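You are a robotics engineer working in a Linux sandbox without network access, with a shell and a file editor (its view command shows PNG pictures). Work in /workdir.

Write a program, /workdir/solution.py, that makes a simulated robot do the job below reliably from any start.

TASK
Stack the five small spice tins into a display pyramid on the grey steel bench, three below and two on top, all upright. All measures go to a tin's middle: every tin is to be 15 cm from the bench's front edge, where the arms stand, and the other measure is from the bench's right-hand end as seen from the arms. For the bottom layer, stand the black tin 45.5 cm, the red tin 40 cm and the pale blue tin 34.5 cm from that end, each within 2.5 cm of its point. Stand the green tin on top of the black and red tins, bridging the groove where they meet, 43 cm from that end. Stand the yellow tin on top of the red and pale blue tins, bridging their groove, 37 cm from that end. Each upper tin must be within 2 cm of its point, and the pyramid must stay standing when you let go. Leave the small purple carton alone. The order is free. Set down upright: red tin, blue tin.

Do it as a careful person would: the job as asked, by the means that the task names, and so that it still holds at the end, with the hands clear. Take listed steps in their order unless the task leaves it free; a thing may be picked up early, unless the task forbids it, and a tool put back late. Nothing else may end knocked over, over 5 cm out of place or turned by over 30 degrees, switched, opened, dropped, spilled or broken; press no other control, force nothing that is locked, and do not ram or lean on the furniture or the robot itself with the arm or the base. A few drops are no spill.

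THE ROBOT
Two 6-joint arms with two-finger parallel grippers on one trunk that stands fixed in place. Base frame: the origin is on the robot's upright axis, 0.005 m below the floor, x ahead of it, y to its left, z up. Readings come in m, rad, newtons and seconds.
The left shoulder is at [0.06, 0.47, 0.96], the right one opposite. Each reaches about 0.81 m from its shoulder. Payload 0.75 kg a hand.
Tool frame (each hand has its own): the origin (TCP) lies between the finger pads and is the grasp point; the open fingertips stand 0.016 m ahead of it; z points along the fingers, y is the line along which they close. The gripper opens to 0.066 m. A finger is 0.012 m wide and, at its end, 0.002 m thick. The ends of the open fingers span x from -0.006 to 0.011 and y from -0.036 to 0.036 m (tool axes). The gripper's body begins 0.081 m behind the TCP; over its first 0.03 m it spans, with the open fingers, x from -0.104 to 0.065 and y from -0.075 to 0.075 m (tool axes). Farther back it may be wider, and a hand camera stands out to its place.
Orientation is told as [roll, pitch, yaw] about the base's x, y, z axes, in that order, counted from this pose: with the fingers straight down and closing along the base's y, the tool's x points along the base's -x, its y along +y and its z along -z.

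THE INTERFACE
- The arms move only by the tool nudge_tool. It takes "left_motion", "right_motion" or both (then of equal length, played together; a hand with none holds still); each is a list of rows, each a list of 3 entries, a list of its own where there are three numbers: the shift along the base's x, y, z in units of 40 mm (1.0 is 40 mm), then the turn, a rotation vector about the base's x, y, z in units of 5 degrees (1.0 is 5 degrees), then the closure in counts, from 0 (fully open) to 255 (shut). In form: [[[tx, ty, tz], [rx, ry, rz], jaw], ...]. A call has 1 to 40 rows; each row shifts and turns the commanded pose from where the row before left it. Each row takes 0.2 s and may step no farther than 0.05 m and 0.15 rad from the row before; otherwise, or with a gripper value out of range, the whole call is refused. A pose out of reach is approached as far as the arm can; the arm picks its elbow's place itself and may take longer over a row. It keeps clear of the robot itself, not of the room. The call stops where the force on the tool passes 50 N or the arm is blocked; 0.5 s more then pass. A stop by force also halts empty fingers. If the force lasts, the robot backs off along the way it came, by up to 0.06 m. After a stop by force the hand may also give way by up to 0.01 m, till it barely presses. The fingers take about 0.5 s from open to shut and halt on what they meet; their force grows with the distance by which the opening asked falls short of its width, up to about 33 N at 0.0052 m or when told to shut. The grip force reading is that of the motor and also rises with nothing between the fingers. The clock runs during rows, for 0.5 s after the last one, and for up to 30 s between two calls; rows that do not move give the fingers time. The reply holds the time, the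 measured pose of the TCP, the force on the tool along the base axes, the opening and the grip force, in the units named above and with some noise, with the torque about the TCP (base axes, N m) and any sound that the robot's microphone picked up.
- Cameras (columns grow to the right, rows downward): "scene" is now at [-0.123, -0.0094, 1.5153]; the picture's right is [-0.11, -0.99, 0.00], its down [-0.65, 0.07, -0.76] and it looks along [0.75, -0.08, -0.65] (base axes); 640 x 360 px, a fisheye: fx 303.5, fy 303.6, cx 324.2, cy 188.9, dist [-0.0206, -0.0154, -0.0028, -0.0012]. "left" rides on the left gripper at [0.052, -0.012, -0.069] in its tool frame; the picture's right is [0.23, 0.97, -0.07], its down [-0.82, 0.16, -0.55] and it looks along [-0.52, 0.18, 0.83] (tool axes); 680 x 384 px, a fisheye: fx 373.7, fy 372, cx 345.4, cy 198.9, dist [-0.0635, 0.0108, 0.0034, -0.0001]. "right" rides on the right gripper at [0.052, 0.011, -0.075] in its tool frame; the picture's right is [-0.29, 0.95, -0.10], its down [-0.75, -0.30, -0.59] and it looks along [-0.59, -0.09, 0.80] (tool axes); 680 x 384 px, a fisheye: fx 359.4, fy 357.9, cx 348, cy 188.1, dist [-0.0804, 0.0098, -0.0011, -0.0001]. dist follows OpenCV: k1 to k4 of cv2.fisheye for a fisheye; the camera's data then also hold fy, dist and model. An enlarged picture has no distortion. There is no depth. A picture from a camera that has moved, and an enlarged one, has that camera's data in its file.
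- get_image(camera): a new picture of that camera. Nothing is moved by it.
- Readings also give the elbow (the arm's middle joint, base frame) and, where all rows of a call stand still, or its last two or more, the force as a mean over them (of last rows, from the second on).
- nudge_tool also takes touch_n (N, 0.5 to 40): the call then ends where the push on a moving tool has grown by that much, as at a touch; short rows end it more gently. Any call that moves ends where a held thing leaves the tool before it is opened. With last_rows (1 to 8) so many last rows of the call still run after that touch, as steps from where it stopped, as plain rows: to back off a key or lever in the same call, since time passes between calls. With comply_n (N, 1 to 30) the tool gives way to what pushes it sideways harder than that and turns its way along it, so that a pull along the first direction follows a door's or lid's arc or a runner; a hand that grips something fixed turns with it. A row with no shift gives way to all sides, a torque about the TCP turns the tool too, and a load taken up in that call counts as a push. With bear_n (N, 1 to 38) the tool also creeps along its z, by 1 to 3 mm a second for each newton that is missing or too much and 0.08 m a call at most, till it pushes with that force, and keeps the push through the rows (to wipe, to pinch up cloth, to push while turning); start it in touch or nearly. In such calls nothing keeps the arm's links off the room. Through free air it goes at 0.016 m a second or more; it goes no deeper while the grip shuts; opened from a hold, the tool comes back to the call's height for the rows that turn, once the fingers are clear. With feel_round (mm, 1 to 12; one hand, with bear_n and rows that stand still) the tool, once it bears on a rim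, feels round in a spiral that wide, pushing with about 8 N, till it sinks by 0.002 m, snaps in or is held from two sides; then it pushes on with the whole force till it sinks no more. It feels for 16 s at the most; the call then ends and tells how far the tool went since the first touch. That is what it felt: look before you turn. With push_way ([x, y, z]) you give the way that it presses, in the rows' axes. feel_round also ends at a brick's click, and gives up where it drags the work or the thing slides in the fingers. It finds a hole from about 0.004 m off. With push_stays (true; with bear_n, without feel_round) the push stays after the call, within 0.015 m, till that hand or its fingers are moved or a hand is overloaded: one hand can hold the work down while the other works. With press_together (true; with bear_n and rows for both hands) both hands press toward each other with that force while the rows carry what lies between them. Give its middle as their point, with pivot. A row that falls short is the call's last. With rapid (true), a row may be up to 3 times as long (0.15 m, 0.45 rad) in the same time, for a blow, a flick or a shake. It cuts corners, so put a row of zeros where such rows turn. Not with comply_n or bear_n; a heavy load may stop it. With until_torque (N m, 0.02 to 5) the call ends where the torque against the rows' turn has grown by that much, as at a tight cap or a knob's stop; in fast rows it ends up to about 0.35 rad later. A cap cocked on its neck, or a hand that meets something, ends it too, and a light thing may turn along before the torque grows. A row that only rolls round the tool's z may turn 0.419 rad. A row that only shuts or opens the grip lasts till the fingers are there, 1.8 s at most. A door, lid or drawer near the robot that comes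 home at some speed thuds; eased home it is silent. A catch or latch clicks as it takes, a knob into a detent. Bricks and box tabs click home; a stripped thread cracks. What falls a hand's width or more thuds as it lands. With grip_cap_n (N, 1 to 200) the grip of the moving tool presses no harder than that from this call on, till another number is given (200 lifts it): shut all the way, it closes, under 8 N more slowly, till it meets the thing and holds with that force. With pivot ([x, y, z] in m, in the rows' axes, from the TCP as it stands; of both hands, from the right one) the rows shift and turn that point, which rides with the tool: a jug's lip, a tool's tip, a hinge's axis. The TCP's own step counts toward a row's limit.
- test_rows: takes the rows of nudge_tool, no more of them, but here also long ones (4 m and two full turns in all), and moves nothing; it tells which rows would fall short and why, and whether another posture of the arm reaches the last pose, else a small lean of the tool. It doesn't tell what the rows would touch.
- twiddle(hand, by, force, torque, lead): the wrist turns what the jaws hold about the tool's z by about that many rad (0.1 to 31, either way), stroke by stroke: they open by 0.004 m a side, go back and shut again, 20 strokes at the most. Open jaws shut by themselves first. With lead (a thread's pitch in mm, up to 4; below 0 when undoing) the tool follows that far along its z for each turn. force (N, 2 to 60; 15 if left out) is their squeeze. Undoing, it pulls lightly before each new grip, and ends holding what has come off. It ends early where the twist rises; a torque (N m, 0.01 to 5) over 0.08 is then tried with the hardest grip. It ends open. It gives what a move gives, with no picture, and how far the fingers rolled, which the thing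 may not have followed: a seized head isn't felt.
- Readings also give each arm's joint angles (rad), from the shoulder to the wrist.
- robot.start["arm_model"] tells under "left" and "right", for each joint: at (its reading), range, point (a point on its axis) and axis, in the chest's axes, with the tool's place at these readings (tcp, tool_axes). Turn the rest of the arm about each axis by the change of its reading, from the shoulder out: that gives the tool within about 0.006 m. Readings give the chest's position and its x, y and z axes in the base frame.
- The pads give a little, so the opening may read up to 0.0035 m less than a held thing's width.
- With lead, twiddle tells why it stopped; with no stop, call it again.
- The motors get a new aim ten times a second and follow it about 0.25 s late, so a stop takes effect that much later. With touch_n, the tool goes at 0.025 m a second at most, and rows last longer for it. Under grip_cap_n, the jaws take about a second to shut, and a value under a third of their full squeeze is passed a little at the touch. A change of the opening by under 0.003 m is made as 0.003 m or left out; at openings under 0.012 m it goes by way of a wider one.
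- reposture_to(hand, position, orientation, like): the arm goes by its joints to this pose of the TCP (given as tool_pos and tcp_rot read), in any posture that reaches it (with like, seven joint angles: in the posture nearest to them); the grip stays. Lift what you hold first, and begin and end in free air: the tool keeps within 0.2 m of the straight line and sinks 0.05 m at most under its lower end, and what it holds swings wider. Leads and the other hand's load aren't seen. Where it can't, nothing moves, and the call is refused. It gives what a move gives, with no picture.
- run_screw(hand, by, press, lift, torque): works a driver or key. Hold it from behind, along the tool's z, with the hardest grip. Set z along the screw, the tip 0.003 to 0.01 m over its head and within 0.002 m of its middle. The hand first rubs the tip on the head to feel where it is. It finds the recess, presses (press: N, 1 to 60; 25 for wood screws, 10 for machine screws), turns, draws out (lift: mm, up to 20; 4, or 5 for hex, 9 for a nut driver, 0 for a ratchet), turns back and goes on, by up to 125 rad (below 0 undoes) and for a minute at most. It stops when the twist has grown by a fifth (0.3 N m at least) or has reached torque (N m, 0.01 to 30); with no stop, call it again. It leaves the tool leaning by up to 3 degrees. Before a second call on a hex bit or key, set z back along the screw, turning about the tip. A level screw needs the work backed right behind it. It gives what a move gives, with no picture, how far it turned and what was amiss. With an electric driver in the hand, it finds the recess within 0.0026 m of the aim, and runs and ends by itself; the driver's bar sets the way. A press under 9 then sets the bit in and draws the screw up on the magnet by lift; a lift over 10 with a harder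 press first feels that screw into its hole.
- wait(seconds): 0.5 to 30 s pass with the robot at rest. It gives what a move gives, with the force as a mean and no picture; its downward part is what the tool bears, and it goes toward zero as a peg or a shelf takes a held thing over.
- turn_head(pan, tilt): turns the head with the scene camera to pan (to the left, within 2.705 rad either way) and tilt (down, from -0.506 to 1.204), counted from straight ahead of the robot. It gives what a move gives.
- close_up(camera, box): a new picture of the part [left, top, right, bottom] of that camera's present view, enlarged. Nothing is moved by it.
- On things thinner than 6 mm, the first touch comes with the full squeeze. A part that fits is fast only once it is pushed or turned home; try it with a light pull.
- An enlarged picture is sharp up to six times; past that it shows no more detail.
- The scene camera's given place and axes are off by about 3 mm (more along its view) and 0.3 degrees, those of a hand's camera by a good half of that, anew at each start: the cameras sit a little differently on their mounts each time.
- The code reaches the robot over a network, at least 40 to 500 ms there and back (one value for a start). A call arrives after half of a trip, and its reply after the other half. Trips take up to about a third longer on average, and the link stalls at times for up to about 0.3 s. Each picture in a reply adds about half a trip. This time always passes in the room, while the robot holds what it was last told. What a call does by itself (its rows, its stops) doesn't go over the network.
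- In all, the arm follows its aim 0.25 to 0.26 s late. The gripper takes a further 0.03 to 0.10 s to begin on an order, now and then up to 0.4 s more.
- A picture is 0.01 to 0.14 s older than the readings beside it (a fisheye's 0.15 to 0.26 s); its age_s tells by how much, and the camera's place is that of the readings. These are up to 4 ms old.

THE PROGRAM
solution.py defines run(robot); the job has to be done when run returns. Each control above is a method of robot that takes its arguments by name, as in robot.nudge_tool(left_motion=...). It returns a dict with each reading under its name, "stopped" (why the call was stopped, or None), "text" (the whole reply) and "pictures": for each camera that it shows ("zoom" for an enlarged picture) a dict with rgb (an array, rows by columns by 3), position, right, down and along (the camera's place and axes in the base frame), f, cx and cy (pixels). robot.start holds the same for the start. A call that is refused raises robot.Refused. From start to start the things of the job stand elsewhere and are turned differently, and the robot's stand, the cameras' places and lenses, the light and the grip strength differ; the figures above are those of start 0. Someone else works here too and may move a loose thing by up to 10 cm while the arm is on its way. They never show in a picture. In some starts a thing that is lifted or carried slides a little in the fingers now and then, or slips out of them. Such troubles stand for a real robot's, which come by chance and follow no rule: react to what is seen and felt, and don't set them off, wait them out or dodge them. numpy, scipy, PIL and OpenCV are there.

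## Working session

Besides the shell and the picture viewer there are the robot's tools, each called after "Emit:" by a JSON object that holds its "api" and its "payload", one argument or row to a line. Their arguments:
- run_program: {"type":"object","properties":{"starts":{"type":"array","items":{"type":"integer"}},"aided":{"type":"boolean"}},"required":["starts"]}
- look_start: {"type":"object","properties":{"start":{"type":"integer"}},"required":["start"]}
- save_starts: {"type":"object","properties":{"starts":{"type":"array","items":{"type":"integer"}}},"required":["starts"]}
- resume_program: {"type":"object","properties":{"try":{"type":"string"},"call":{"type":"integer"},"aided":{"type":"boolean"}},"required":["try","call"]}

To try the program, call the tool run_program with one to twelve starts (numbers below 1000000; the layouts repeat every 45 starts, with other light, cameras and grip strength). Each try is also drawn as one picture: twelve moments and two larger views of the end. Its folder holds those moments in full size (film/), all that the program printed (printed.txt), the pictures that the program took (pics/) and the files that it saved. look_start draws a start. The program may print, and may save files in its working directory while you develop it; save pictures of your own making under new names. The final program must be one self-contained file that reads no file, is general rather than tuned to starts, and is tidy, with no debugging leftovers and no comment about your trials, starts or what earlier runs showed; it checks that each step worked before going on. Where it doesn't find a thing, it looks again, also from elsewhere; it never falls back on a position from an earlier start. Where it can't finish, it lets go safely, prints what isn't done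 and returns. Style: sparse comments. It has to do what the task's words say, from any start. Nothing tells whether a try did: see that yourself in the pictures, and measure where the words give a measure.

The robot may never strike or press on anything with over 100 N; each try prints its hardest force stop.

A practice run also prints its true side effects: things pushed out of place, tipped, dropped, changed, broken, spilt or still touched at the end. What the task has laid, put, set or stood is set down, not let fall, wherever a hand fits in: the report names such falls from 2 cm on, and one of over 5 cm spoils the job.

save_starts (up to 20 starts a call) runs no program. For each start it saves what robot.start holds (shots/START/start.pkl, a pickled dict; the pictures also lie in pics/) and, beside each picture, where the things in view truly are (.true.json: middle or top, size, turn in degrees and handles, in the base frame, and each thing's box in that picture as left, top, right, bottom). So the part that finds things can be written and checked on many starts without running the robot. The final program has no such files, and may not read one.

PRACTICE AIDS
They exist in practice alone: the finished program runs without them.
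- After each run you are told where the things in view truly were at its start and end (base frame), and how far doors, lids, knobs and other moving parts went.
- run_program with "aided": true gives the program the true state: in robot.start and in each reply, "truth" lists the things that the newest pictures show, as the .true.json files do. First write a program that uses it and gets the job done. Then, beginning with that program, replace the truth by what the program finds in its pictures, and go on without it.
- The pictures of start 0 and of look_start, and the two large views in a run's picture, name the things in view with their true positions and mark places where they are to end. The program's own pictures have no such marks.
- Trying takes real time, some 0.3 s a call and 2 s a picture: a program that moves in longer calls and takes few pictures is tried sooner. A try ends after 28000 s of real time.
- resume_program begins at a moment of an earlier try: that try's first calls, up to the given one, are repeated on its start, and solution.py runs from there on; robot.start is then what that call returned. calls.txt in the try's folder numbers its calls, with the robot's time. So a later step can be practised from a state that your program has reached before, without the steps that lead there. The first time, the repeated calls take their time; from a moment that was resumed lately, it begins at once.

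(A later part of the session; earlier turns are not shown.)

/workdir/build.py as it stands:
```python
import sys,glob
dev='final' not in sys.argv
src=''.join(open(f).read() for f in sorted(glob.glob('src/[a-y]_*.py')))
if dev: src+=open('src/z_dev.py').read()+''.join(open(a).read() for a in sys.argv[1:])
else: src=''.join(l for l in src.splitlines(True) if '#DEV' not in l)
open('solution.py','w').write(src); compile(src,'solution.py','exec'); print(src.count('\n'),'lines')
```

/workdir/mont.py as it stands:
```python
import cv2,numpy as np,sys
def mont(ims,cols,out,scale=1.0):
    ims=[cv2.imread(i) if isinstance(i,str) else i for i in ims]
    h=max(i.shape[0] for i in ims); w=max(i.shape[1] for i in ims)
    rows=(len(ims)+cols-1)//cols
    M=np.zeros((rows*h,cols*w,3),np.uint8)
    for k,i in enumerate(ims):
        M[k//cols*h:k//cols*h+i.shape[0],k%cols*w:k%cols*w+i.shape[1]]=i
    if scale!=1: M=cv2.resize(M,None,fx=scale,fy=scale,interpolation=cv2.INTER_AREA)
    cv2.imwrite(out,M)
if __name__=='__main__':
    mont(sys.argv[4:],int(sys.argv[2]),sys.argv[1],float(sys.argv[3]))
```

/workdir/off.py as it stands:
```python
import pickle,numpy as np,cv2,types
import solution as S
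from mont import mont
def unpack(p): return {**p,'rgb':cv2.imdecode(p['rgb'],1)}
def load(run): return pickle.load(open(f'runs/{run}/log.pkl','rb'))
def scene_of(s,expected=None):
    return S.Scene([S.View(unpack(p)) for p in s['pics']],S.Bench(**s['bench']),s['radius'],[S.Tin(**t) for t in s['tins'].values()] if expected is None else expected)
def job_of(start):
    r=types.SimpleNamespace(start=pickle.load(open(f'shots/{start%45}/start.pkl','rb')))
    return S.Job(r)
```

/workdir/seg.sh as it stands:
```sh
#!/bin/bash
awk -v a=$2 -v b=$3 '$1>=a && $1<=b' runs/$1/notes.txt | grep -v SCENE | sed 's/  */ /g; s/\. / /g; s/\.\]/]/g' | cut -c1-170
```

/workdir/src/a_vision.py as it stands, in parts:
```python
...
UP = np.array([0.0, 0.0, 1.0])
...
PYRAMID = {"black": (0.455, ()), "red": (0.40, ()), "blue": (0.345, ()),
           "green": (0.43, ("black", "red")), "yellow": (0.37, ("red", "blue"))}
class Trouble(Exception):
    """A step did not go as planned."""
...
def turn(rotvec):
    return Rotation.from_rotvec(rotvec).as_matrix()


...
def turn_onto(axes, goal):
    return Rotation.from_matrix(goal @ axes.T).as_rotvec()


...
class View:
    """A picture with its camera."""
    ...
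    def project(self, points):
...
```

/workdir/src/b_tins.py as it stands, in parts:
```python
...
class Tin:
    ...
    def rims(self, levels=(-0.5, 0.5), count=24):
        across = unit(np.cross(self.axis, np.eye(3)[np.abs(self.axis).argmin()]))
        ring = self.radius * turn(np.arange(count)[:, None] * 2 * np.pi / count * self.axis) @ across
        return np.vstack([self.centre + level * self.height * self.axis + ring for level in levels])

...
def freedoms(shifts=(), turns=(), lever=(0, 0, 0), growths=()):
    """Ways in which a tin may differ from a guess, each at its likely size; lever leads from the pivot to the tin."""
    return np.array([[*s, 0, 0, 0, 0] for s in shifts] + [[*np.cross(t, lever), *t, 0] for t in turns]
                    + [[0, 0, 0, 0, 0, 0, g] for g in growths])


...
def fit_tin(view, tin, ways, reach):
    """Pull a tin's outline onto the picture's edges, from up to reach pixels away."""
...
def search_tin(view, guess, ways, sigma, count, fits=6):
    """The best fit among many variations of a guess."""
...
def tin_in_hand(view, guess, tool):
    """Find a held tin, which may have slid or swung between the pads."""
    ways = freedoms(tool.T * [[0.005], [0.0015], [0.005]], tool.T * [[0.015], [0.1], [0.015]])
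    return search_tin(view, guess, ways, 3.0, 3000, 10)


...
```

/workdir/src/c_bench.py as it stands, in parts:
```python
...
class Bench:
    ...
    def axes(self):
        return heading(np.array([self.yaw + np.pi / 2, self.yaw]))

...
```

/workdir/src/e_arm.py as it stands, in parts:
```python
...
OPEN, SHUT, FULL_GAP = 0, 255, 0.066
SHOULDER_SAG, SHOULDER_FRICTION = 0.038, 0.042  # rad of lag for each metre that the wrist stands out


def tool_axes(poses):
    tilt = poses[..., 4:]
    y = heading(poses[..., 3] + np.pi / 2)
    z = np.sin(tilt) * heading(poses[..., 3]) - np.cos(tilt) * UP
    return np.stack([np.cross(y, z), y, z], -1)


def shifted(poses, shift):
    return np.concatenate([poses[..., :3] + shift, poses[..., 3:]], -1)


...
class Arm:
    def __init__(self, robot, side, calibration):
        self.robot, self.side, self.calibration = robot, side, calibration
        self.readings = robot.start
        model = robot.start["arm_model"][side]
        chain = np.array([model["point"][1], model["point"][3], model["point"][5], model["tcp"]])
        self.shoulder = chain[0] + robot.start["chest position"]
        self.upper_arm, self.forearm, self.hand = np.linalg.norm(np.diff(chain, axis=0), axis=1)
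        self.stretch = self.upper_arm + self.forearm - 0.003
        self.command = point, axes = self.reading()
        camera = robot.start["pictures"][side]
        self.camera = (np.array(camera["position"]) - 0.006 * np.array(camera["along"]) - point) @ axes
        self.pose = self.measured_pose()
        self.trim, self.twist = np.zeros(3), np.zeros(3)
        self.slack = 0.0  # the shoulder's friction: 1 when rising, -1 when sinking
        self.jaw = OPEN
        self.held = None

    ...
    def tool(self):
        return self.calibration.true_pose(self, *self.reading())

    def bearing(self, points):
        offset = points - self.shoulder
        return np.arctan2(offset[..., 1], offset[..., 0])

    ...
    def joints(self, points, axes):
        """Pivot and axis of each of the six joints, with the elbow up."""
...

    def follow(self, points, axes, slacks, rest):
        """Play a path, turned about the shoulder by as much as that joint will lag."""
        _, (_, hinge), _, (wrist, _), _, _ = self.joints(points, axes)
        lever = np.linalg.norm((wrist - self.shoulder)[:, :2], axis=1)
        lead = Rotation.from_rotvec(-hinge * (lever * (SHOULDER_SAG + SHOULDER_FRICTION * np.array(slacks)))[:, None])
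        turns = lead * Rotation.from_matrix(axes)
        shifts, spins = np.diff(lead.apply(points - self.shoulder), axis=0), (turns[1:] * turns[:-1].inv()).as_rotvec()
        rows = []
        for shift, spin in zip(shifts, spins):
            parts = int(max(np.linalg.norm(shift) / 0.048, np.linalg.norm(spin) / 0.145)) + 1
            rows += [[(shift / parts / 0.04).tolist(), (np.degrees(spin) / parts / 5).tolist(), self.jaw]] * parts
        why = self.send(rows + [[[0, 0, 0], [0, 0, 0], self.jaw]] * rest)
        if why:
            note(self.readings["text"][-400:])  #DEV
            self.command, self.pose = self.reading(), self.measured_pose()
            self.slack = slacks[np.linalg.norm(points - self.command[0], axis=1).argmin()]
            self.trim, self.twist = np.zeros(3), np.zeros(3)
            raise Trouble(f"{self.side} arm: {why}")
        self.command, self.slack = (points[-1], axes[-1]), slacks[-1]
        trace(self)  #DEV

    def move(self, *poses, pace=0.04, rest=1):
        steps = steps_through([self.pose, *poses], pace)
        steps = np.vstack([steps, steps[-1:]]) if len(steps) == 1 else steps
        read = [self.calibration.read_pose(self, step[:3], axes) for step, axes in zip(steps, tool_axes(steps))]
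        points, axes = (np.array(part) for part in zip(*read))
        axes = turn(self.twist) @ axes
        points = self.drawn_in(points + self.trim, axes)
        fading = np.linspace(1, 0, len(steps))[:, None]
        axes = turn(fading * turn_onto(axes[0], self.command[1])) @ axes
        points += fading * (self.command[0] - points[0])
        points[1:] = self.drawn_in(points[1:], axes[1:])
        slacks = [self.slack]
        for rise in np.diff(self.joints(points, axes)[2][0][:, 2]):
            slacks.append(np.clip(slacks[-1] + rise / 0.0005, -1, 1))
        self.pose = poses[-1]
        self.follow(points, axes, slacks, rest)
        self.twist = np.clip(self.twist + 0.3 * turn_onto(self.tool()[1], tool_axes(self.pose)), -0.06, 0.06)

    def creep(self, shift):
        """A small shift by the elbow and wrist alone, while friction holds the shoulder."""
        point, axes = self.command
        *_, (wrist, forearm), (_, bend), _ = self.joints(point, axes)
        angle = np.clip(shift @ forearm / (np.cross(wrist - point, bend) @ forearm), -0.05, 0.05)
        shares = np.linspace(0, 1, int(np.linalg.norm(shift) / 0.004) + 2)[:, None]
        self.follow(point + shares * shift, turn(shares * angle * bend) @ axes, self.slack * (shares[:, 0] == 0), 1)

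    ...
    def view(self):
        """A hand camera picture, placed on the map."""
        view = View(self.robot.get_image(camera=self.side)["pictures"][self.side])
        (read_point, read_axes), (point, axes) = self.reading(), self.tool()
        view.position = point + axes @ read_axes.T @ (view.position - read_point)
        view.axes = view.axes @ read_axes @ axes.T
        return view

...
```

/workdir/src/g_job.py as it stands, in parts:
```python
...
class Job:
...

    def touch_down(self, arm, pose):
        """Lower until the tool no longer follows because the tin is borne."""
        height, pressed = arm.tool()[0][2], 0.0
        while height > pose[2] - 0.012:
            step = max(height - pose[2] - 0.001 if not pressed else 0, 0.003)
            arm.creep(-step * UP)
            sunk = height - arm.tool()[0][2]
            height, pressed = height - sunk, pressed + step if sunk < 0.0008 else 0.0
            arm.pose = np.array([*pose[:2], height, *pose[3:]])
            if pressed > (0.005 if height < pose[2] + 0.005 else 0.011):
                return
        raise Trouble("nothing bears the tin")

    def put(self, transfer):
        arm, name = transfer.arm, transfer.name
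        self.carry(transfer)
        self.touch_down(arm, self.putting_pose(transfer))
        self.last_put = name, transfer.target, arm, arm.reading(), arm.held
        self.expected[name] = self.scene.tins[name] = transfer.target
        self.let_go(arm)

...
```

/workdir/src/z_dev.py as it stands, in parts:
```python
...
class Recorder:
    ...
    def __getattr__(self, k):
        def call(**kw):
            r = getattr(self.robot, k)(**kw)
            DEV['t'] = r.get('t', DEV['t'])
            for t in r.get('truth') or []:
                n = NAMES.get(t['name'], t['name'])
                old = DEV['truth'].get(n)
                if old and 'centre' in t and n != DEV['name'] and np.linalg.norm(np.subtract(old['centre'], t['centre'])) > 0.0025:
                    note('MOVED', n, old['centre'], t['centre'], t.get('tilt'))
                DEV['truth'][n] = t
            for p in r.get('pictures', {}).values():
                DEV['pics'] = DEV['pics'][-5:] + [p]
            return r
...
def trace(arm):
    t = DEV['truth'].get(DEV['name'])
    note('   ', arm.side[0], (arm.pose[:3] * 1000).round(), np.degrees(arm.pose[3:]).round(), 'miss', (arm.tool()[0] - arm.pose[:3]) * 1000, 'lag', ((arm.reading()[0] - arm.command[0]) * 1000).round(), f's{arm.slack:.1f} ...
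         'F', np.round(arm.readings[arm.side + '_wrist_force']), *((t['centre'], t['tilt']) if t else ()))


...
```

```bash
cd /workdir && for r in 6 11; do sed -i '/MOVED \(black\|red\|blue\|green\|yellow\|yeast\)/!{/MOVED/d}' runs/010_start$r/notes.txt; grep "MOVED\|PLAN\|surprise [0-9][0-9]\|surprise [5-9]" runs/010_start$r/notes.txt | cut -c1-100 | head -24; done
sed -i 's/cut -c1-170/cut -c1-150 | head -${4:-40}/' seg.sh
python3 - <<'E'
p='src/z_dev.py'; s=open(p).read()
s=s.replace("if old and 'centre' in t and","if old and (n in PYRAMID or n == 'yeast carton') and")
s=s.replace("f's{arm.slack:.1f}'","'s', arm.slack")
open(p,'w').write(s)
p='src/e_arm.py'; s=open(p).read()
s=s.replace('''SHOULDER_SAG, SHOULDER_FRICTION = 0.038, 0.042  # rad of lag for each metre that the wrist stands out
''','''SWING_FRICTION = 0.0025  # rad by which the first joint lags
SHOULDER_SAG, SHOULDER_FRICTION = 0.044, 0.044  # the second joint's lag for each metre that the wrist stands out
''')
s=s.replace('''        self.slack = 0.0  # the shoulder's friction: 1 when rising, -1 when sinking
''','''        self.sliding = np.zeros(2)  # which way the first two joints last went, from -1 to 1
''')
a=s.index('    def follow('); b=s.index('        turns = lead *')
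s=s[:a]+'''    def follow(self, points, axes, rest, shoulder_rests=False):
        """Play a path, turned about the shoulder by as much as its two joints will lag."""
        _, (_, hinge), (elbow, _), (wrist, _), _, _ = self.joints(points, axes)
        sliding = [self.sliding]
        for change in np.diff([self.bearing(wrist) / 0.0005, elbow[:, 2] / 0.0005]).T:
            sliding.append(np.clip(sliding[-1] + change, -1, 1) * [1, not shoulder_rests])
        swing, rise = np.array(sliding).T[..., None]
        lever = np.linalg.norm((wrist - self.shoulder)[:, :2], axis=1, keepdims=True)
        lead = Rotation.from_rotvec(UP * SWING_FRICTION * swing - hinge * lever * (SHOULDER_SAG + SHOULDER_FRICTION * rise))
'''+s[b:]
s=s.replace("self.slack = slacks[np","self.sliding = sliding[np")
s=s.replace("self.command, self.slack = (points[-1], axes[-1]), slacks[-1]","self.command, self.sliding = (points[-1], axes[-1]), sliding[-1]")
a=s.index('        slacks = [self.slack]'); b=s.index('    def creep')
s=s[:a]+'''        self.pose = poses[-1]
        self.follow(points, axes, rest)
        if len(steps) > 6:
            self.twist = np.clip(self.twist + 0.3 * turn_onto(self.tool()[1], tool_axes(self.pose)), -0.06, 0.06)

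'''+s[b:]
s=s.replace("turn(shares * angle * bend) @ axes, self.slack * (shares[:, 0] == 0), 1)","turn(shares * angle * bend) @ axes, 1, shoulder_rests=True)")
open(p,'w').write(s)
p='src/g_job.py'; s=open(p).read()
a=s.index('    def touch_down'); b=s.index('    def put(self')
s=s[:a]+'''    def touch_down(self, arm, pose):
        """Lower until the tool no longer follows because the tin is borne."""
        heights = []
        for depth in np.arange(-0.003, 0.03, 0.003):
            arm.move(shifted(pose, -depth * UP), pace=0.004)
            heights.append(arm.tool()[0][2] - pose[2])
            steps = 3 if heights[-1] < 0.004 else 5
            if len(heights) >= steps and heights[-steps] - heights[-1] < 0.0015:
                return
        raise Trouble("nothing bears the tin")

'''+s[b:]
open(p,'w').write(s)
E
python3 build.py
cat > stats.py <<'E'
import re,sys,numpy as np,glob
np.set_printoptions(precision=1,suppress=True,linewidth=200)
for run in sorted(glob.glob(f'runs/{sys.argv[1]}*')):
    L=open(run+'/notes.txt').read().splitlines()
    v=lambda k,l:np.array(re.search(k+r' \[([^]]*)\]',l).group(1).split(),float)
    m=np.array([v('miss',l) for l in L if ' miss ' in l]); F=np.array([v('F',l) for l in L if ' miss ' in l])
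    print(run,len(m),'miss p5',np.percentile(m,2,axis=0),'p95',np.percentile(m,98,axis=0),'zmin',m[:,2].min(),'Fmax',np.linalg.norm(F,axis=1).max().round())
    for l in L:
        w=l.split()
        if len(w)<2: continue
        if w[1]=='MOVED' or (w[1]=='surprise' and float(w[2])>8 and int(w[0])>60): print('  ',l[:110])
        if w[1]=='FIT':
            if float(w[4])<.45 or (w[2]=='held' and (np.linalg.norm(v('moved',l))>3.5 or np.abs(v(r'\]',l)).max()>3)): print('  ',l[:130])
        if w[1]=='SCENE' and l.count('|')!=4: print('  ',re.sub(r' e\[[^]]*\]','',l)[:200])
E
python3 stats.py 010 | head -30
```

```text
44 PLAN black left to [725.  55.] [0. 0. 1.] pick [ 4. 30.] put [-38.  30.] cost 19.1 cpu 12
88 PLAN black right to [455. 150.] [0. 0. 1.] pick [31. 60.] put [ 8. 60.] cost 13.8 cpu 17
132 surprise 8.7 [2.7 2.1 0.3 0.6 2.5 0.1]
132 PLAN black right to [455. 150.] [0. 0. 1.] pick [29. 35.] put [28. 35.] cost 0.7 cpu 22
150 PLAN black right to [455. 150.] [0. 0. 1.] pick [40. 50.] put [28. 50.] cost 3.8 cpu 26
202 surprise 266.1 [ 1.1  1.6  3.9 15.1  6.8  2.1]
202 PLAN red right to [400. 150.] [0. 0. 1.] pick [44. 30.] put [64. 30.] cost 2.8 cpu 31
253 PLAN blue right to [345. 150.] [0. 0. 1.] pick [14. 35.] put [69. 35.] cost 2.1 cpu 36
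296 surprise 19.0 [-0.3  0.7 -4.1  2.4  1.3  0.1]
296 PLAN green left to [600.  80.] [0. 0. 1.] pick [-33.  45.] put [-45.  45.] cost 9.2 cpu 42
335 PLAN green right to [433. 150.] [0. 0. 1.] pick [42. 40.] put [26. 40.] cost 1.5 cpu 47
384 PLAN yellow left to [650.  55.] [0. 0. 1.] pick [-28.  30.] put [-43.  30.] cost 10.7 cpu 52
430 PLAN yellow right to [375. 150.] [0. 0. 1.] pick [46. 45.] put [71. 45.] cost 4.5 cpu 56
54 PLAN black left to [650.  55.] [0. 0. 1.] pick [-39.  30.] put [-41.  30.] cost 10.6 cpu 12
107 PLAN black right to [455. 150.] [0. 0. 1.] pick [28. 50.] put [31. 50.] cost 5.7 cpu 17
164 surprise 52.9 [-0.6 -2.5  0.9  5.7  4.9  0.4]
164 PLAN red right to [400. 150.] [0. 0. 1.] pick [41. 45.] put [76. 45.] cost 5.7 cpu 23
227 PLAN blue right to [345. 150.] [0. 0. 1.] pick [17. 40.] put [72. 40.] cost 4.6 cpu 28
280 PLAN green left to [575.  80.] [0. 0. 1.] pick [-33.  45.] put [-44.  45.] cost 9.9 cpu 33
333 surprise 14.3 [ 0.2  0.4  0.6  2.3 -3.3  0.1]
333 PLAN green right to [427. 150.] [0. 0. 1.] pick [42. 40.] put [29. 40.] cost 1.7 cpu 38
390 PLAN yellow left to [650.  80.] [0. 0. 1.] pick [-29.  30.] put [-39.  30.] cost 13.7 cpu 43
439 surprise 5.0 [ 0.7  0.1 -0.1  1.9 -1.3  0. ]
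439 PLAN yellow right to [371. 150.] [0. 0. 1.] pick [47. 55.] put [74. 55.] cost 8.2 cpu 48
1251 lines
runs/010_start11 151 miss p5 [ -3.6  -4.4 -10.8] p95 [ 2.7  7.1 12.2] zmin -20.0 Fmax 39.0
   164 surprise 52.9 [-0.6 -2.5  0.9  5.7  4.9  0.4]
   333 surprise 14.3 [ 0.2  0.4  0.6  2.3 -3.3  0.1]
runs/010_start6 184 miss p5 [-3.2 -4.  -9.6] p95 [ 3.   7.5 12.1] zmin -19.2 Fmax 39.0
   132 surprise 8.7 [2.7 2.1 0.3 0.6 2.5 0.1]
   202 surprise 266.1 [ 1.1  1.6  3.9 15.1  6.8  2.1]
   277 FIT held blue 0.54 moved [-0.3  0.2  5.1] [ 1.2 -0.6 -0. ] vs truth [-3.4 -3.2  5.7]
   296 surprise 19.0 [-0.3  0.7 -4.1  2.4  1.3  0.1]
```

Emit:
{"api": "run_program", "payload": {
  "starts": [29,30,43,12,13,14],
  "aided": true
}}

```text
start 29: the program crashed; ended at 5 s after 1 calls; force stops 0; side effects: none; picture: runs/011_start29/film.png
truly, at the start (base frame, m): pepper tin middle [0.46, 0.165, 0.92], turned -89.0 degrees; packing bench corner top [0.535, -0.185, 0.891], turned -89.0 degrees; chilli powder tin middle [0.473, 0.102, 0.92], turned -93.0 degrees; aniseed tin middle [0.468, -0.211, 0.92], turned -172.0 degrees; bay leaf tin middle [0.587, 0.174, 0.92], turned -15.0 degrees; pine nut tin middle [0.507, 0.295, 0.92], turned -88.0 degrees; yeast carton middle [0.475, 0.44, 0.92], turned -144.0 degrees; ink pad middle [0.677, 0.003, 0.899], turned -13.0 degrees
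truly, at the end (base frame, m): pepper tin middle [0.46, 0.165, 0.92], turned -89.0 degrees; packing bench corner top [0.535, -0.185, 0.891], turned -89.0 degrees; chilli powder tin middle [0.473, 0.102, 0.92], turned -93.0 degrees; aniseed tin middle [0.468, -0.211, 0.92], turned -172.0 degrees; bay leaf tin middle [0.587, 0.174, 0.92], turned -15.0 degrees; pine nut tin middle [0.507, 0.295, 0.92], turned -88.0 degrees; yeast carton middle [0.475, 0.44, 0.92], turned -144.0 degrees; ink pad middle [0.677, 0.003, 0.899], turned -13.0 degrees
Traceback (most recent call last):
  File "solution.py", line 1183, in run
    job.build()
    ~~~~~~~~~^^
  File "solution.py", line 1160, in build
    self.measure()
    ~~~~~~~~~~~~^^
  File "solution.py", line 952, in measure
    self.park(arm)
    ~~~~~~~~~^^^^^
  File "solution.py", line 996, in park
    arm.move(*corners, pose, rest=0)
    ~~~~~~~~^^^^^^^^^^^^^^^^^^^^^^^^
  File "solution.py", line 666, in move
    self.follow(points, axes, rest)
    ~~~~~~~~~~~^^^^^^^^^^^^^^^^^^^^
  File "solution.py", line 652, in follow
    trace(self)  #DEV
    ~~~~~^^^^^^
  File "solution.py", line 1231, in trace
    note('   ', arm.side[0], (arm.pose[:3] * 1000).round(), np.degrees(arm.pose[3:]).round(), 'miss', (arm.tool()[0] - arm.pose[:3]) * 1000, 'lag', ((arm.reading()[0] - arm.command[0]) * 1000).round(), 's', arm.slack, f'sp{arm.spare_reach(arm.pose) * 1000:.0f}',
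                                                                                                                                                                                                               ^^^^^^^^^
AttributeError: 'Arm' object has no attribute 'slack'

start 30: the program crashed; ended at 4 s after 1 calls; force stops 0; side effects: none; picture: runs/011_start30/film.png
truly, at the start (base frame, m): pepper tin middle [0.418, 0.261, 0.934], turned -86.0 degrees; packing bench corner top [0.531, -0.205, 0.903], turned -85.0 degrees; chilli powder tin middle [0.398, 0.186, 0.934], turned -85.0 degrees; aniseed tin middle [0.437, -0.05, 0.934], turned -16.0 degrees; bay leaf tin middle [0.491, 0.252, 0.934], turned 82.0 degrees; pine nut tin middle [0.444, 0.458, 0.934], turned -170.0 degrees; yeast carton middle [0.422, 0.545, 0.933], turned -131.0 degrees; pea pod middle [0.625, 0.312, 0.918], turned -88.0 degrees; pea pod middle [0.651, 0.314, 0.919], turned -79.0 degrees; pea pod middle [0.616, 0.417, 0.919], turned -83.0 degrees; pea pod middle [0.677, 0.316, 0.919], turned -88.0 degrees
truly, at the end (base frame, m): pepper tin middle [0.418, 0.261, 0.934], turned -86.0 degrees; packing bench corner top [0.531, -0.205, 0.903], turned -85.0 degrees; chilli powder tin middle [0.398, 0.186, 0.934], turned -85.0 degrees; aniseed tin middle [0.437, -0.05, 0.934], turned -16.0 degrees; bay leaf tin middle [0.491, 0.252, 0.934], turned 82.0 degrees; pine nut tin middle [0.444, 0.458, 0.934], turned -170.0 degrees; yeast carton middle [0.422, 0.545, 0.933], turned -131.0 degrees; orange half middle [0.582, 0.819, 0.931], turned 127.0 degrees; walnut middle [0.614, 0.689, 0.926], turned 19.0 degrees; walnut middle [0.618, 0.639, 0.926], turned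 -175.0 degrees; walnut middle [0.622, 0.589, 0.927], turned -76.0 degrees; orange half middle [0.58, 0.903, 0.931], turned 119.0 degrees
Traceback (most recent call last):
  File "solution.py", line 1183, in run
    job.build()
    ~~~~~~~~~^^
  File "solution.py", line 1160, in build
    self.measure()
    ~~~~~~~~~~~~^^
  File "solution.py", line 952, in measure
    self.park(arm)
    ~~~~~~~~~^^^^^
  File "solution.py", line 996, in park
    arm.move(*corners, pose, rest=0)
    ~~~~~~~~^^^^^^^^^^^^^^^^^^^^^^^^
  File "solution.py", line 666, in move
    self.follow(points, axes, rest)
    ~~~~~~~~~~~^^^^^^^^^^^^^^^^^^^^
  File "solution.py", line 652, in follow
    trace(self)  #DEV
    ~~~~~^^^^^^
  File "solution.py", line 1231, in trace
    note('   ', arm.side[0], (arm.pose[:3] * 1000).round(), np.degrees(arm.pose[3:]).round(), 'miss', (arm.tool()[0] - arm.pose[:3]) * 1000, 'lag', ((arm.reading()[0] - arm.command[0]) * 1000).round(), 's', arm.slack, f'sp{arm.spare_reach(arm.pose) * 1000:.0f}',
                                                                                                                                                                                                               ^^^^^^^^^
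AttributeError: 'Arm' object has no attribute 'slack'

start 43: the program crashed; ended at 5 s after 1 calls; force stops 0; side effects: none; picture: runs/011_start43/film.png
truly, at the start (base frame, m): pepper tin middle [0.482, 0.246, 0.932], turned -91.0 degrees; packing bench corner top [0.539, -0.255, 0.901], turned -91.0 degrees; chilli powder tin middle [0.444, 0.138, 0.932], turned -166.0 degrees; aniseed tin middle [0.462, -0.128, 0.932], turned 88.0 degrees; bay leaf tin middle [0.551, 0.233, 0.932], turned 93.0 degrees; pine nut tin middle [0.527, 0.423, 0.932], turned -92.0 degrees; pea pod middle [0.689, 0.249, 0.917], turned -94.0 degrees; yeast carton middle [0.511, 0.509, 0.93], turned -103.0 degrees
truly, at the end (base frame, m): pepper tin middle [0.482, 0.246, 0.932], turned -91.0 degrees; packing bench corner top [0.539, -0.255, 0.901], turned -91.0 degrees; chilli powder tin middle [0.444, 0.138, 0.932], turned -166.0 degrees; aniseed tin middle [0.462, -0.128, 0.932], turned 88.0 degrees; bay leaf tin middle [0.551, 0.233, 0.932], turned 93.0 degrees; pine nut tin middle [0.527, 0.423, 0.932], turned -92.0 degrees; yeast carton middle [0.511, 0.509, 0.93], turned -103.0 degrees
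Traceback (most recent call last):
  File "solution.py", line 1183, in run
    job.build()
    ~~~~~~~~~^^
  File "solution.py", line 1160, in build
    self.measure()
    ~~~~~~~~~~~~^^
  File "solution.py", line 952, in measure
    self.park(arm)
    ~~~~~~~~~^^^^^
  File "solution.py", line 996, in park
    arm.move(*corners, pose, rest=0)
    ~~~~~~~~^^^^^^^^^^^^^^^^^^^^^^^^
  File "solution.py", line 666, in move
    self.follow(points, axes, rest)
    ~~~~~~~~~~~^^^^^^^^^^^^^^^^^^^^
  File "solution.py", line 652, in follow
    trace(self)  #DEV
    ~~~~~^^^^^^
  File "solution.py", line 1231, in trace
    note('   ', arm.side[0], (arm.pose[:3] * 1000).round(), np.degrees(arm.pose[3:]).round(), 'miss', (arm.tool()[0] - arm.pose[:3]) * 1000, 'lag', ((arm.reading()[0] - arm.command[0]) * 1000).round(), 's', arm.slack, f'sp{arm.spare_reach(arm.pose) * 1000:.0f}',
                                                                                                                                                                                                               ^^^^^^^^^
AttributeError: 'Arm' object has no attribute 'slack'

start 12: the program crashed; ended at 6 s after 1 calls; force stops 0; side effects: none; picture: runs/011_start12/film.png
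truly, at the start (base frame, m): pepper tin middle [0.46, 0.089, 0.927], turned -93.0 degrees; packing bench corner top [0.503, -0.396, 0.897], turned -93.0 degrees; chilli powder tin middle [0.468, -0.017, 0.927], turned -74.0 degrees; aniseed tin middle [0.439, -0.29, 0.927], turned -93.0 degrees; bay leaf tin middle [0.574, 0.056, 0.927], turned -103.0 degrees; pine nut tin middle [0.513, 0.221, 0.927], turned -92.0 degrees; yeast carton middle [0.502, 0.342, 0.927], turned -137.0 degrees; pea pod middle [0.668, 0.103, 0.913], turned -96.0 degrees; ink pad middle [0.682, -0.236, 0.905], turned -3.0 degrees
truly, at the end (base frame, m): pepper tin middle [0.46, 0.089, 0.927], turned -93.0 degrees; packing bench corner top [0.503, -0.396, 0.897], turned -93.0 degrees; chilli powder tin middle [0.468, -0.017, 0.927], turned -74.0 degrees; aniseed tin middle [0.439, -0.29, 0.927], turned -93.0 degrees; bay leaf tin middle [0.574, 0.056, 0.927], turned -103.0 degrees; pine nut tin middle [0.513, 0.221, 0.927], turned -92.0 degrees; ink pad middle [0.682, -0.236, 0.905], turned -3.0 degrees
Traceback (most recent call last):
  File "solution.py", line 1183, in run
    job.build()
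    ~~~~~~~~~^^
  File "solution.py", line 1160, in build
    self.measure()
    ~~~~~~~~~~~~^^
  File "solution.py", line 952, in measure
    self.park(arm)
    ~~~~~~~~~^^^^^
  File "solution.py", line 996, in park
    arm.move(*corners, pose, rest=0)
    ~~~~~~~~^^^^^^^^^^^^^^^^^^^^^^^^
  File "solution.py", line 666, in move
    self.follow(points, axes, rest)
    ~~~~~~~~~~~^^^^^^^^^^^^^^^^^^^^
  File "solution.py", line 652, in follow
    trace(self)  #DEV
    ~~~~~^^^^^^
  File "solution.py", line 1231, in trace
    note('   ', arm.side[0], (arm.pose[:3] * 1000).round(), np.degrees(arm.pose[3:]).round(), 'miss', (arm.tool()[0] - arm.pose[:3]) * 1000, 'lag', ((arm.reading()[0] - arm.command[0]) * 1000).round(), 's', arm.slack, f'sp{arm.spare_reach(arm.pose) * 1000:.0f}',
                                                                                                                                                                                                               ^^^^^^^^^
AttributeError: 'Arm' object has no attribute 'slack'

start 13: the program crashed; ended at 6 s after 1 calls; force stops 0; side effects: none; picture: runs/011_start13/film.png
truly, at the start (base frame, m): pepper tin middle [0.416, 0.054, 0.939], turned 166.0 degrees; packing bench corner top [0.542, -0.246, 0.909], turned -85.0 degrees; chilli powder tin middle [0.39, -0.028, 0.939], turned -85.0 degrees; aniseed tin middle [0.438, -0.295, 0.939], turned 177.0 degrees; bay leaf tin middle [0.52, 0.093, 0.939], turned -85.0 degrees; pine nut tin middle [0.426, 0.137, 0.939], turned 81.0 degrees; yeast carton middle [0.422, 0.327, 0.938], turned -43.0 degrees; cereal bowl middle [0.648, 0.104, 0.945], turned -114.0 degrees
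truly, at the end (base frame, m): pepper tin middle [0.416, 0.054, 0.939], turned 166.0 degrees; packing bench corner top [0.542, -0.246, 0.909], turned -85.0 degrees; chilli powder tin middle [0.39, -0.028, 0.939], turned -85.0 degrees; aniseed tin middle [0.438, -0.295, 0.939], turned 177.0 degrees; bay leaf tin middle [0.52, 0.093, 0.939], turned -85.0 degrees; pine nut tin middle [0.426, 0.137, 0.939], turned 81.0 degrees; orange half middle [0.618, 0.759, 0.938], turned 131.0 degrees; walnut middle [0.624, 0.648, 0.932], turned 19.0 degrees; orange half middle [0.611, 0.842, 0.938], turned 123.0 degrees; walnut middle [0.628, 0.598, 0.932], turned -175.0 degrees
Traceback (most recent call last):
  File "solution.py", line 1183, in run
    job.build()
    ~~~~~~~~~^^
  File "solution.py", line 1160, in build
    self.measure()
    ~~~~~~~~~~~~^^
  File "solution.py", line 952, in measure
    self.park(arm)
    ~~~~~~~~~^^^^^
  File "solution.py", line 996, in park
    arm.move(*corners, pose, rest=0)
    ~~~~~~~~^^^^^^^^^^^^^^^^^^^^^^^^
  File "solution.py", line 666, in move
    self.follow(points, axes, rest)
    ~~~~~~~~~~~^^^^^^^^^^^^^^^^^^^^
  File "solution.py", line 652, in follow
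    trace(self)  #DEV
    ~~~~~^^^^^^
  File "solution.py", line 1231, in trace
    note('   ', arm.side[0], (arm.pose[:3] * 1000).round(), np.degrees(arm.pose[3:]).round(), 'miss', (arm.tool()[0] - arm.pose[:3]) * 1000, 'lag', ((arm.reading()[0] - arm.command[0]) * 1000).round(), 's', arm.slack, f'sp{arm.spare_reach(arm.pose) * 1000:.0f}',
                                                                                                                                                                                                               ^^^^^^^^^
AttributeError: 'Arm' object has no attribute 'slack'

start 14: the program crashed; ended at 5 s after 1 calls; force stops 0; side effects: none; picture: runs/011_start14/film.png
truly, at the start (base frame, m): pepper tin middle [0.467, 0.13, 0.923], turned 87.0 degrees; packing bench corner top [0.515, -0.34, 0.894], turned -93.0 degrees; chilli powder tin middle [0.435, -0.002, 0.923], turned -93.0 degrees; aniseed tin middle [0.456, -0.245, 0.923], turned -166.0 degrees; bay leaf tin middle [0.597, 0.111, 0.923], turned 89.0 degrees; pine nut tin middle [0.522, 0.2, 0.923], turned 163.0 degrees; yeast carton middle [0.51, 0.348, 0.923], turned -65.0 degrees; ink pad middle [0.695, -0.18, 0.902], turned -3.0 degrees; plum middle [0.689, -0.325, 0.928], turned -61.0 degrees
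truly, at the end (base frame, m): pepper tin middle [0.467, 0.13, 0.923], turned 87.0 degrees; packing bench corner top [0.515, -0.34, 0.894], turned -93.0 degrees; chilli powder tin middle [0.435, -0.002, 0.923], turned -93.0 degrees; aniseed tin middle [0.456, -0.245, 0.923], turned -166.0 degrees; bay leaf tin middle [0.597, 0.111, 0.923], turned 89.0 degrees; pine nut tin middle [0.522, 0.2, 0.923], turned 163.0 degrees; ink pad middle [0.695, -0.18, 0.902], turned -3.0 degrees; plum middle [0.689, -0.325, 0.928], turned -61.0 degrees
Traceback (most recent call last):
  File "solution.py", line 1183, in run
    job.build()
    ~~~~~~~~~^^
  File "solution.py", line 1160, in build
    self.measure()
    ~~~~~~~~~~~~^^
  File "solution.py", line 952, in measure
    self.park(arm)
    ~~~~~~~~~^^^^^
  File "solution.py", line 996, in park
    arm.move(*corners, pose, rest=0)
    ~~~~~~~~^^^^^^^^^^^^^^^^^^^^^^^^
  File "solution.py", line 666, in move
    self.follow(points, axes, rest)
    ~~~~~~~~~~~^^^^^^^^^^^^^^^^^^^^
  File "solution.py", line 652, in follow
    trace(self)  #DEV
    ~~~~~^^^^^^
  File "solution.py", line 1231, in trace
    note('   ', arm.side[0], (arm.pose[:3] * 1000).round(), np.degrees(arm.pose[3:]).round(), 'miss', (arm.tool()[0] - arm.pose[:3]) * 1000, 'lag', ((arm.reading()[0] - arm.command[0]) * 1000).round(), 's', arm.slack, f'sp{arm.spare_reach(arm.pose) * 1000:.0f}',
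                                                                                                                                                                                                               ^^^^^^^^^
AttributeError: 'Arm' object has no attribute 'slack'
```

```bash
cd /workdir && sed -i 's/arm.slack/arm.sliding/' src/z_dev.py && python3 build.py && ./seg.sh 010_start6 133 146 6; python3 -c "
import json
for t in json.load(open('shots/6/pics/000_scene.true.json'))[:2]: print(t)
import glob
for s in range(45):
    n=set()
    for f in glob.glob(f'shots/{s}/pics/*.true.json'): n|={t['name'] for t in json.load(open(f))}
    m=[k for k in ('pepper tin','chilli powder tin','aniseed tin','bay leaf tin','pine nut tin','yeast carton','packing bench corner') if k not in n]
    if m: print(s,m,end='; ')
"
export OMP_NUM_THREADS=1; cat >> off.py <<'E'
def draw_tin(im,view,t,col):
    for l in (-.5,.5):
        cv2.polylines(im,[np.round(np.clip(view.project(t.rims((l,),48)),-3000,3000)*16).astype(np.int32)],True,col,1,cv2.LINE_AA,4)
def fit_view(f):
    p=unpack(f['pic']); v=S.View(p); v.position,v.axes=f['position'],f['axes']; return v,p['rgb'][...,::-1].copy()
def fit_im(f):
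    v,im=fit_view(f); draw_tin(im,v,S.Tin(**f['guess']),(255,128,0)); draw_tin(im,v,S.Tin(**f['seen']),(0,255,255))
    cv2.putText(im,f"{f['t']:.0f} {f['kind']} {f['name']} {f['seen']['score']:.2f}",(5,20),0,.6,(255,255,255),2); return im
E
python3 -c "
from off import *
Sc,F=load('010_start6')
mont([fit_im(f) for f in F if 133<f['t']<146 or 276<f['t']<278],2,'v/a.png')"
```

```text
1251 lines
140 r [ 576 -187 1016] [29 29] miss [-2.3 0.4 -3 ] lag [-2 -2 -8] s-1.0 sp57 F [-19 -10 -6] [0.675, -0.111, 0.936] 0
140 FIT ahead black 0.53 moved [33.1 40.8 0.6] [ 3 -6.6 0 ] vs truth [-5.1 -1.5 0.8]
145 r [ 576 -187 1079] [29 29] miss [-1.2 1.9 -2.7] lag [-0 -0 -8] s-1.0 sp28 F [-23 -13 -11] [0.675, -0.111, 0.936] 0Traceback (most recent call last):
  File "<string>", line 3, in <module>
    for t in json.load(open('shots/6/pics/000_scene.true.json'))[:2]: print(t)
             ~~~~~~~~~~~~~~~~~~~~~~~~~~~~~~~~~~~~~~~~~~~~~~~~~~~^^^^
KeyError: slice(None, 2, None)
```

View /workdir/v/a.png

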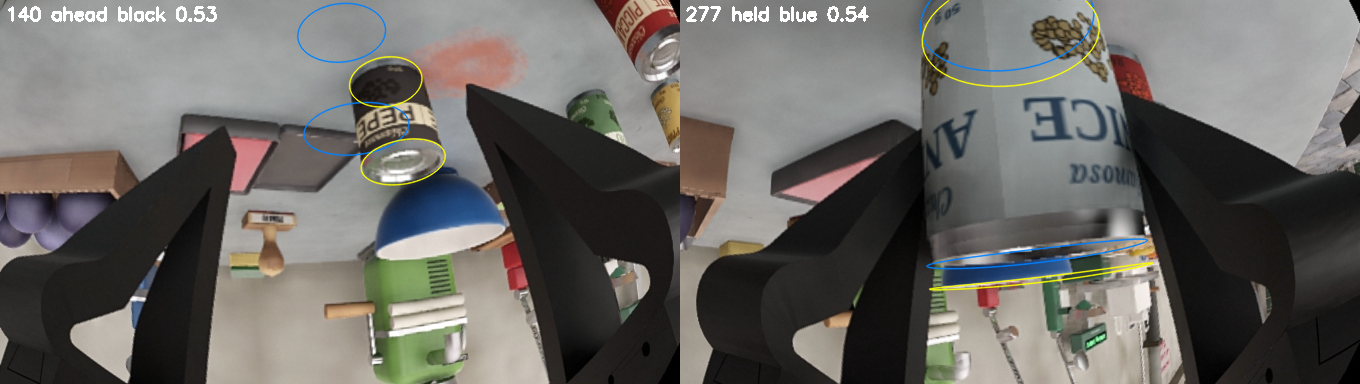

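```bash
cd /workdir && export OMP_NUM_THREADS=1 && python3 -c "
import json,glob
d=json.load(open('shots/6/pics/000_scene.true.json')); print(d.keys()); k=[k for k in d if isinstance(d[k],list)][0]; print(k,d[k][0])
for s in range(45):
    n=set()
    for f in glob.glob(f'shots/{s}/pics/*.true.json'): n|={t['name'] for t in json.load(open(f))[k]}
    m=[k[:4] for k in ('pepper tin','chilli powder tin','aniseed tin','bay leaf tin','pine nut tin','yeast carton','packing bench corner') if k not in n]
    if m: print(s,m,end='; ')
"; python3 -c "
from off import *
import glob
R=[]
for run in ['010_start6','010_start11','008_start3','008_start8','008_start0']:
  Sc,F=load(run)
  for f in F:
    if f['kind']!='held': continue
    v,im=fit_view(f); g=S.Tin(**f['guess'])
    loc=S.search_tin(v,g,S.freedoms(0.001*np.eye(3),0.012*np.eye(3)),2.0,400,3)
    R.append((f['seen']['score']-loc.score,loc.score,np.linalg.norm(loc.centre-f['seen']['centre'])*1000,f['name'],run,f['t']))
R.sort()
print(len(R))
for r in R[:4]+R[-6:]+sorted(R,key=lambda r:-r[2])[:4]+sorted(R,key=lambda r:r[1])[:3]: print('%.3f %.2f %.1f'%r[:3],r[3:])
"
```

```text
dict_keys(['time_s', 'things'])
things {'name': 'pepper tin', 'centre': [0.563, 0.109, 0.936], 'size': [0.047, 0.047, 0.061], 'yaw': 18.0, 'tilt': 0, 'foot_top_z': [0.906, 0.967], 'box': [338, 301, 357, 326]}
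2 ['yeas']; 6 ['pack']; 9 ['pack']; 10 ['yeas']; 18 ['yeas']; 19 ['yeas']; 25 ['yeas']; 32 ['pack']; 33 ['pack']; 127
-0.092 0.53 5.1 ('blue', '008_start0', 293.8)
-0.033 0.58 5.9 ('blue', '010_start6', 276.9)
-0.017 0.74 0.1 ('black', '008_start0', 80.9)
-0.011 0.66 0.2 ('green', '010_start6', 314.8)
0.010 0.57 0.2 ('black', '010_start6', 66.6)
0.011 0.72 0.3 ('yellow', '008_start3', 401.4)
0.016 0.53 0.4 ('blue', '010_start6', 280.5)
0.020 0.51 0.2 ('blue', '010_start6', 282.9)
0.020 0.63 0.3 ('black', '010_start6', 169.2)
0.216 0.44 11.1 ('blue', '008_start0', 304.6)
0.216 0.44 11.1 ('blue', '008_start0', 304.6)
-0.033 0.58 5.9 ('blue', '010_start6', 276.9)
-0.092 0.53 5.1 ('blue', '008_start0', 293.8)
-0.001 0.71 0.5 ('green', '008_start0', 415.5)
0.216 0.44 11.1 ('blue', '008_start0', 304.6)
0.020 0.51 0.2 ('blue', '010_start6', 282.9)
-0.007 0.52 0.2 ('green', '010_start6', 357.1)
```

Emit:
{"api": "run_program", "payload": {
  "starts": [29],
  "aided": true
}}

```text
start 29: the program ran to its end; ended at 357 s after 196 calls; force stops 0; side effects: none; picture: runs/012_start29/film.png
truly, at the start (base frame, m): pepper tin middle [0.46, 0.165, 0.92], turned -89.0 degrees; packing bench corner top [0.535, -0.185, 0.891], turned -89.0 degrees; chilli powder tin middle [0.473, 0.102, 0.92], turned -93.0 degrees; aniseed tin middle [0.468, -0.211, 0.92], turned -172.0 degrees; bay leaf tin middle [0.587, 0.174, 0.92], turned -15.0 degrees; pine nut tin middle [0.507, 0.295, 0.92], turned -88.0 degrees; yeast carton middle [0.475, 0.44, 0.92], turned -144.0 degrees; ink pad middle [0.677, 0.003, 0.899], turned -13.0 degrees
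truly, at the end (base frame, m): pepper tin middle [0.538, 0.005, 0.92], turned -131.0 degrees; packing bench corner top [0.535, -0.185, 0.891], turned -89.0 degrees; chilli powder tin middle [0.534, -0.051, 0.92], turned -75.0 degrees; aniseed tin middle [0.535, -0.103, 0.92], turned -127.0 degrees; bay leaf tin middle [0.536, -0.026, 0.979], turned -10.0 degrees; pine nut tin middle [0.536, -0.082, 0.979], turned -88.0 degrees; broccoli rabe bunch middle [0.09, -0.99, 1.034], turned -69.0 degrees; broccoli rabe bunch middle [0.104, -1.019, 0.969], turned 116.0 degrees; broccoli rabe bunch middle [-0.05, -0.961, 1.049], turned -82.0 degrees; yeast carton middle [0.475, 0.44, 0.92], turned -144.0 degrees; broccoli rabe bunch middle [-0.076, -0.977, 0.977], turned 66.0 degrees
the black tin is not where it was; looking again
The pyramid stands. Off their points by: black 3 mm, red 2 mm, blue 3 mm, green 6 mm, yellow 2 mm
```

```bash
cd /workdir && python3 - <<'E'
p='src/b_tins.py'; s=open(p).read()
s=s.replace('''    return search_tin(view, guess, ways, 3.0, 3000, 10)
''','''    stayed, slid = search_tin(view, guess, 0.2 * ways, 2.0, 400, 3), search_tin(view, guess, ways, 3.0, 3000, 10)
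    return fit_tin(view, slid if slid.score > stayed.score + 0.04 else stayed, ways, 2.0)
''')
open(p,'w').write(s)
E
python3 build.py; export OMP_NUM_THREADS=1; python3 -c "
from off import *
Sc,F=load('010_start6')
f=[f for f in F if 276<f['t']<278][0]
v,im=fit_view(f); g=S.Tin(**f['guess']); t=S.tin_in_hand(v,g,S.tool_axes(np.array([0,0,0,1.2,.6]))); print(t.score,(t.centre-g.centre)*1000)"; python3 stats.py 012; ./seg.sh 012_start29 108 150 24
```

```text
1252 lines
0.5783728354593313 [-0.4  0.  -0.4]
runs/012_start29 112 miss p5 [-4.  -6.  -8.4] p95 [ 2.4  6.  14. ] zmin -10.2 Fmax 38.0
109 l [520 5 990] [-25 36] miss [ 2.8 1.8 -5.5] lag [ 1 2 -9] s [ 1 -1] sp17 F [-21 23 -6] [0.538, 0.005, 0.92] 0
115 l [ 240 697 1120] [26 17] miss [-1.2 -6.2 6.2] lag [-3 -6 3] s [1 1] sp175 F [ -5 -9 -11] [0.538, 0.005, 0.92] 0
115 surprise 0.4 [ 0.7 -0.6 0.4 0.3 0.1 0 ]
115 PLAN red right to [400 150] [0 0 1] pick [55 45] put [72 45] cost 2.9 cpu 22
125 r [ 411 30 1003] [55 29] miss [-1.8 -2.8 -7.4] lag [-2 -3 -7] s [ 1 -1] sp39 F [-16 -21 -6] [0.473, 0.102, 0.92] 0
125 FIT ahead red 0.66 moved [3.8 1.2 2 ] [-0.1 -0.1 0 ] vs truth [-10.3 -1.8 5.1]
125 surprise 2.9 [-2.6 -0.8 -1.4 0.1 -0.2 0 ]
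129 r [460 100 977] [55 45] miss [ 0.1 -0.7 5.2] lag [ 0 -1 5] s [-1 -0.2] sp21 F [2 3 4] [0.473, 0.102, 0.92] 0
132 r [460 100 932] [55 45] miss [ 0.3 0.2 -5.2] lag [ 0 0 -5] s [ 0.2 -1 ] sp31 F [2 5 7] [0.473, 0.102, 0.92] 0
133 r [460 100 932] [55 45] miss [-0.1 -1 -1.2] lag [ 0 -1 -6] s [ 0.3 -0 ] sp31 F [ -9 -12 -4] [0.473, 0.102, 0.92] 0
137 r [460 100 977] [55 45] miss [-0.6 -1.4 -5.9] lag [ -0 -1 -11] s [0.4 1 ] sp21 F [ 9 10 -6] [0.473, 0.102, 0.961] 0
137 FIT held red 0.76 moved [1.2 0.5 0 ] [ 0.2 -0.3 0 ] vs truth [-12 -2.5 2.5]
141 r [518 -71 961] [72 44] miss [-2.5 -1.7 -5.2] lag [ -2 -1 -10] s [-1 -1] sp81 F [-19 -9 -1] [0.529, -0.072, 0.946] 1
143 r [518 -71 961] [72 44] miss [-0.2 0.8 3.1] lag [-2 -1 -7] s [ 1 -0] sp81 F [-10 -6 -6] [0.532, -0.069, 0.954] 0
143 FIT held red 0.72 moved [-0.2 -0.1 -0.8] [-0.1 -0.2 0 ] vs truth [-12.9 1 1.4]
145 r [519 -53 954] [72 44] miss [-1 0.5 -0.1] lag [ -3 -1 -10] s [ 1 -1] sp73 F [-18 -12 -1] [0.532, -0.052, 0.944] 0
146 r [519 -53 942] [72 44] miss [1.2 1.7 5.2] lag [-1 0 -5] s [ 1 -1] sp75 F [1 0 5] [0.534, -0.05, 0.937] 0
148 r [519 -53 942] [72 44] miss [ 0.4 -0.4 -0.1] lag [-1 -0 -5] s [-1 -0] sp75 F [11 7 3] [0.533, -0.053, 0.931] 0
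148 FIT held red 0.72 moved [ 0.1 -0.3 0.3] [ 0.1 -0.1 0 ] vs truth [-12.1 0.7 2.2]
150 r [519 -53 934] [72 44] miss [ 1 -0.9 0.9] lag [-0 -1 -4] s [ 1 -1] sp77 F [4 2 6] [0.534, -0.053, 0.925] 0
```

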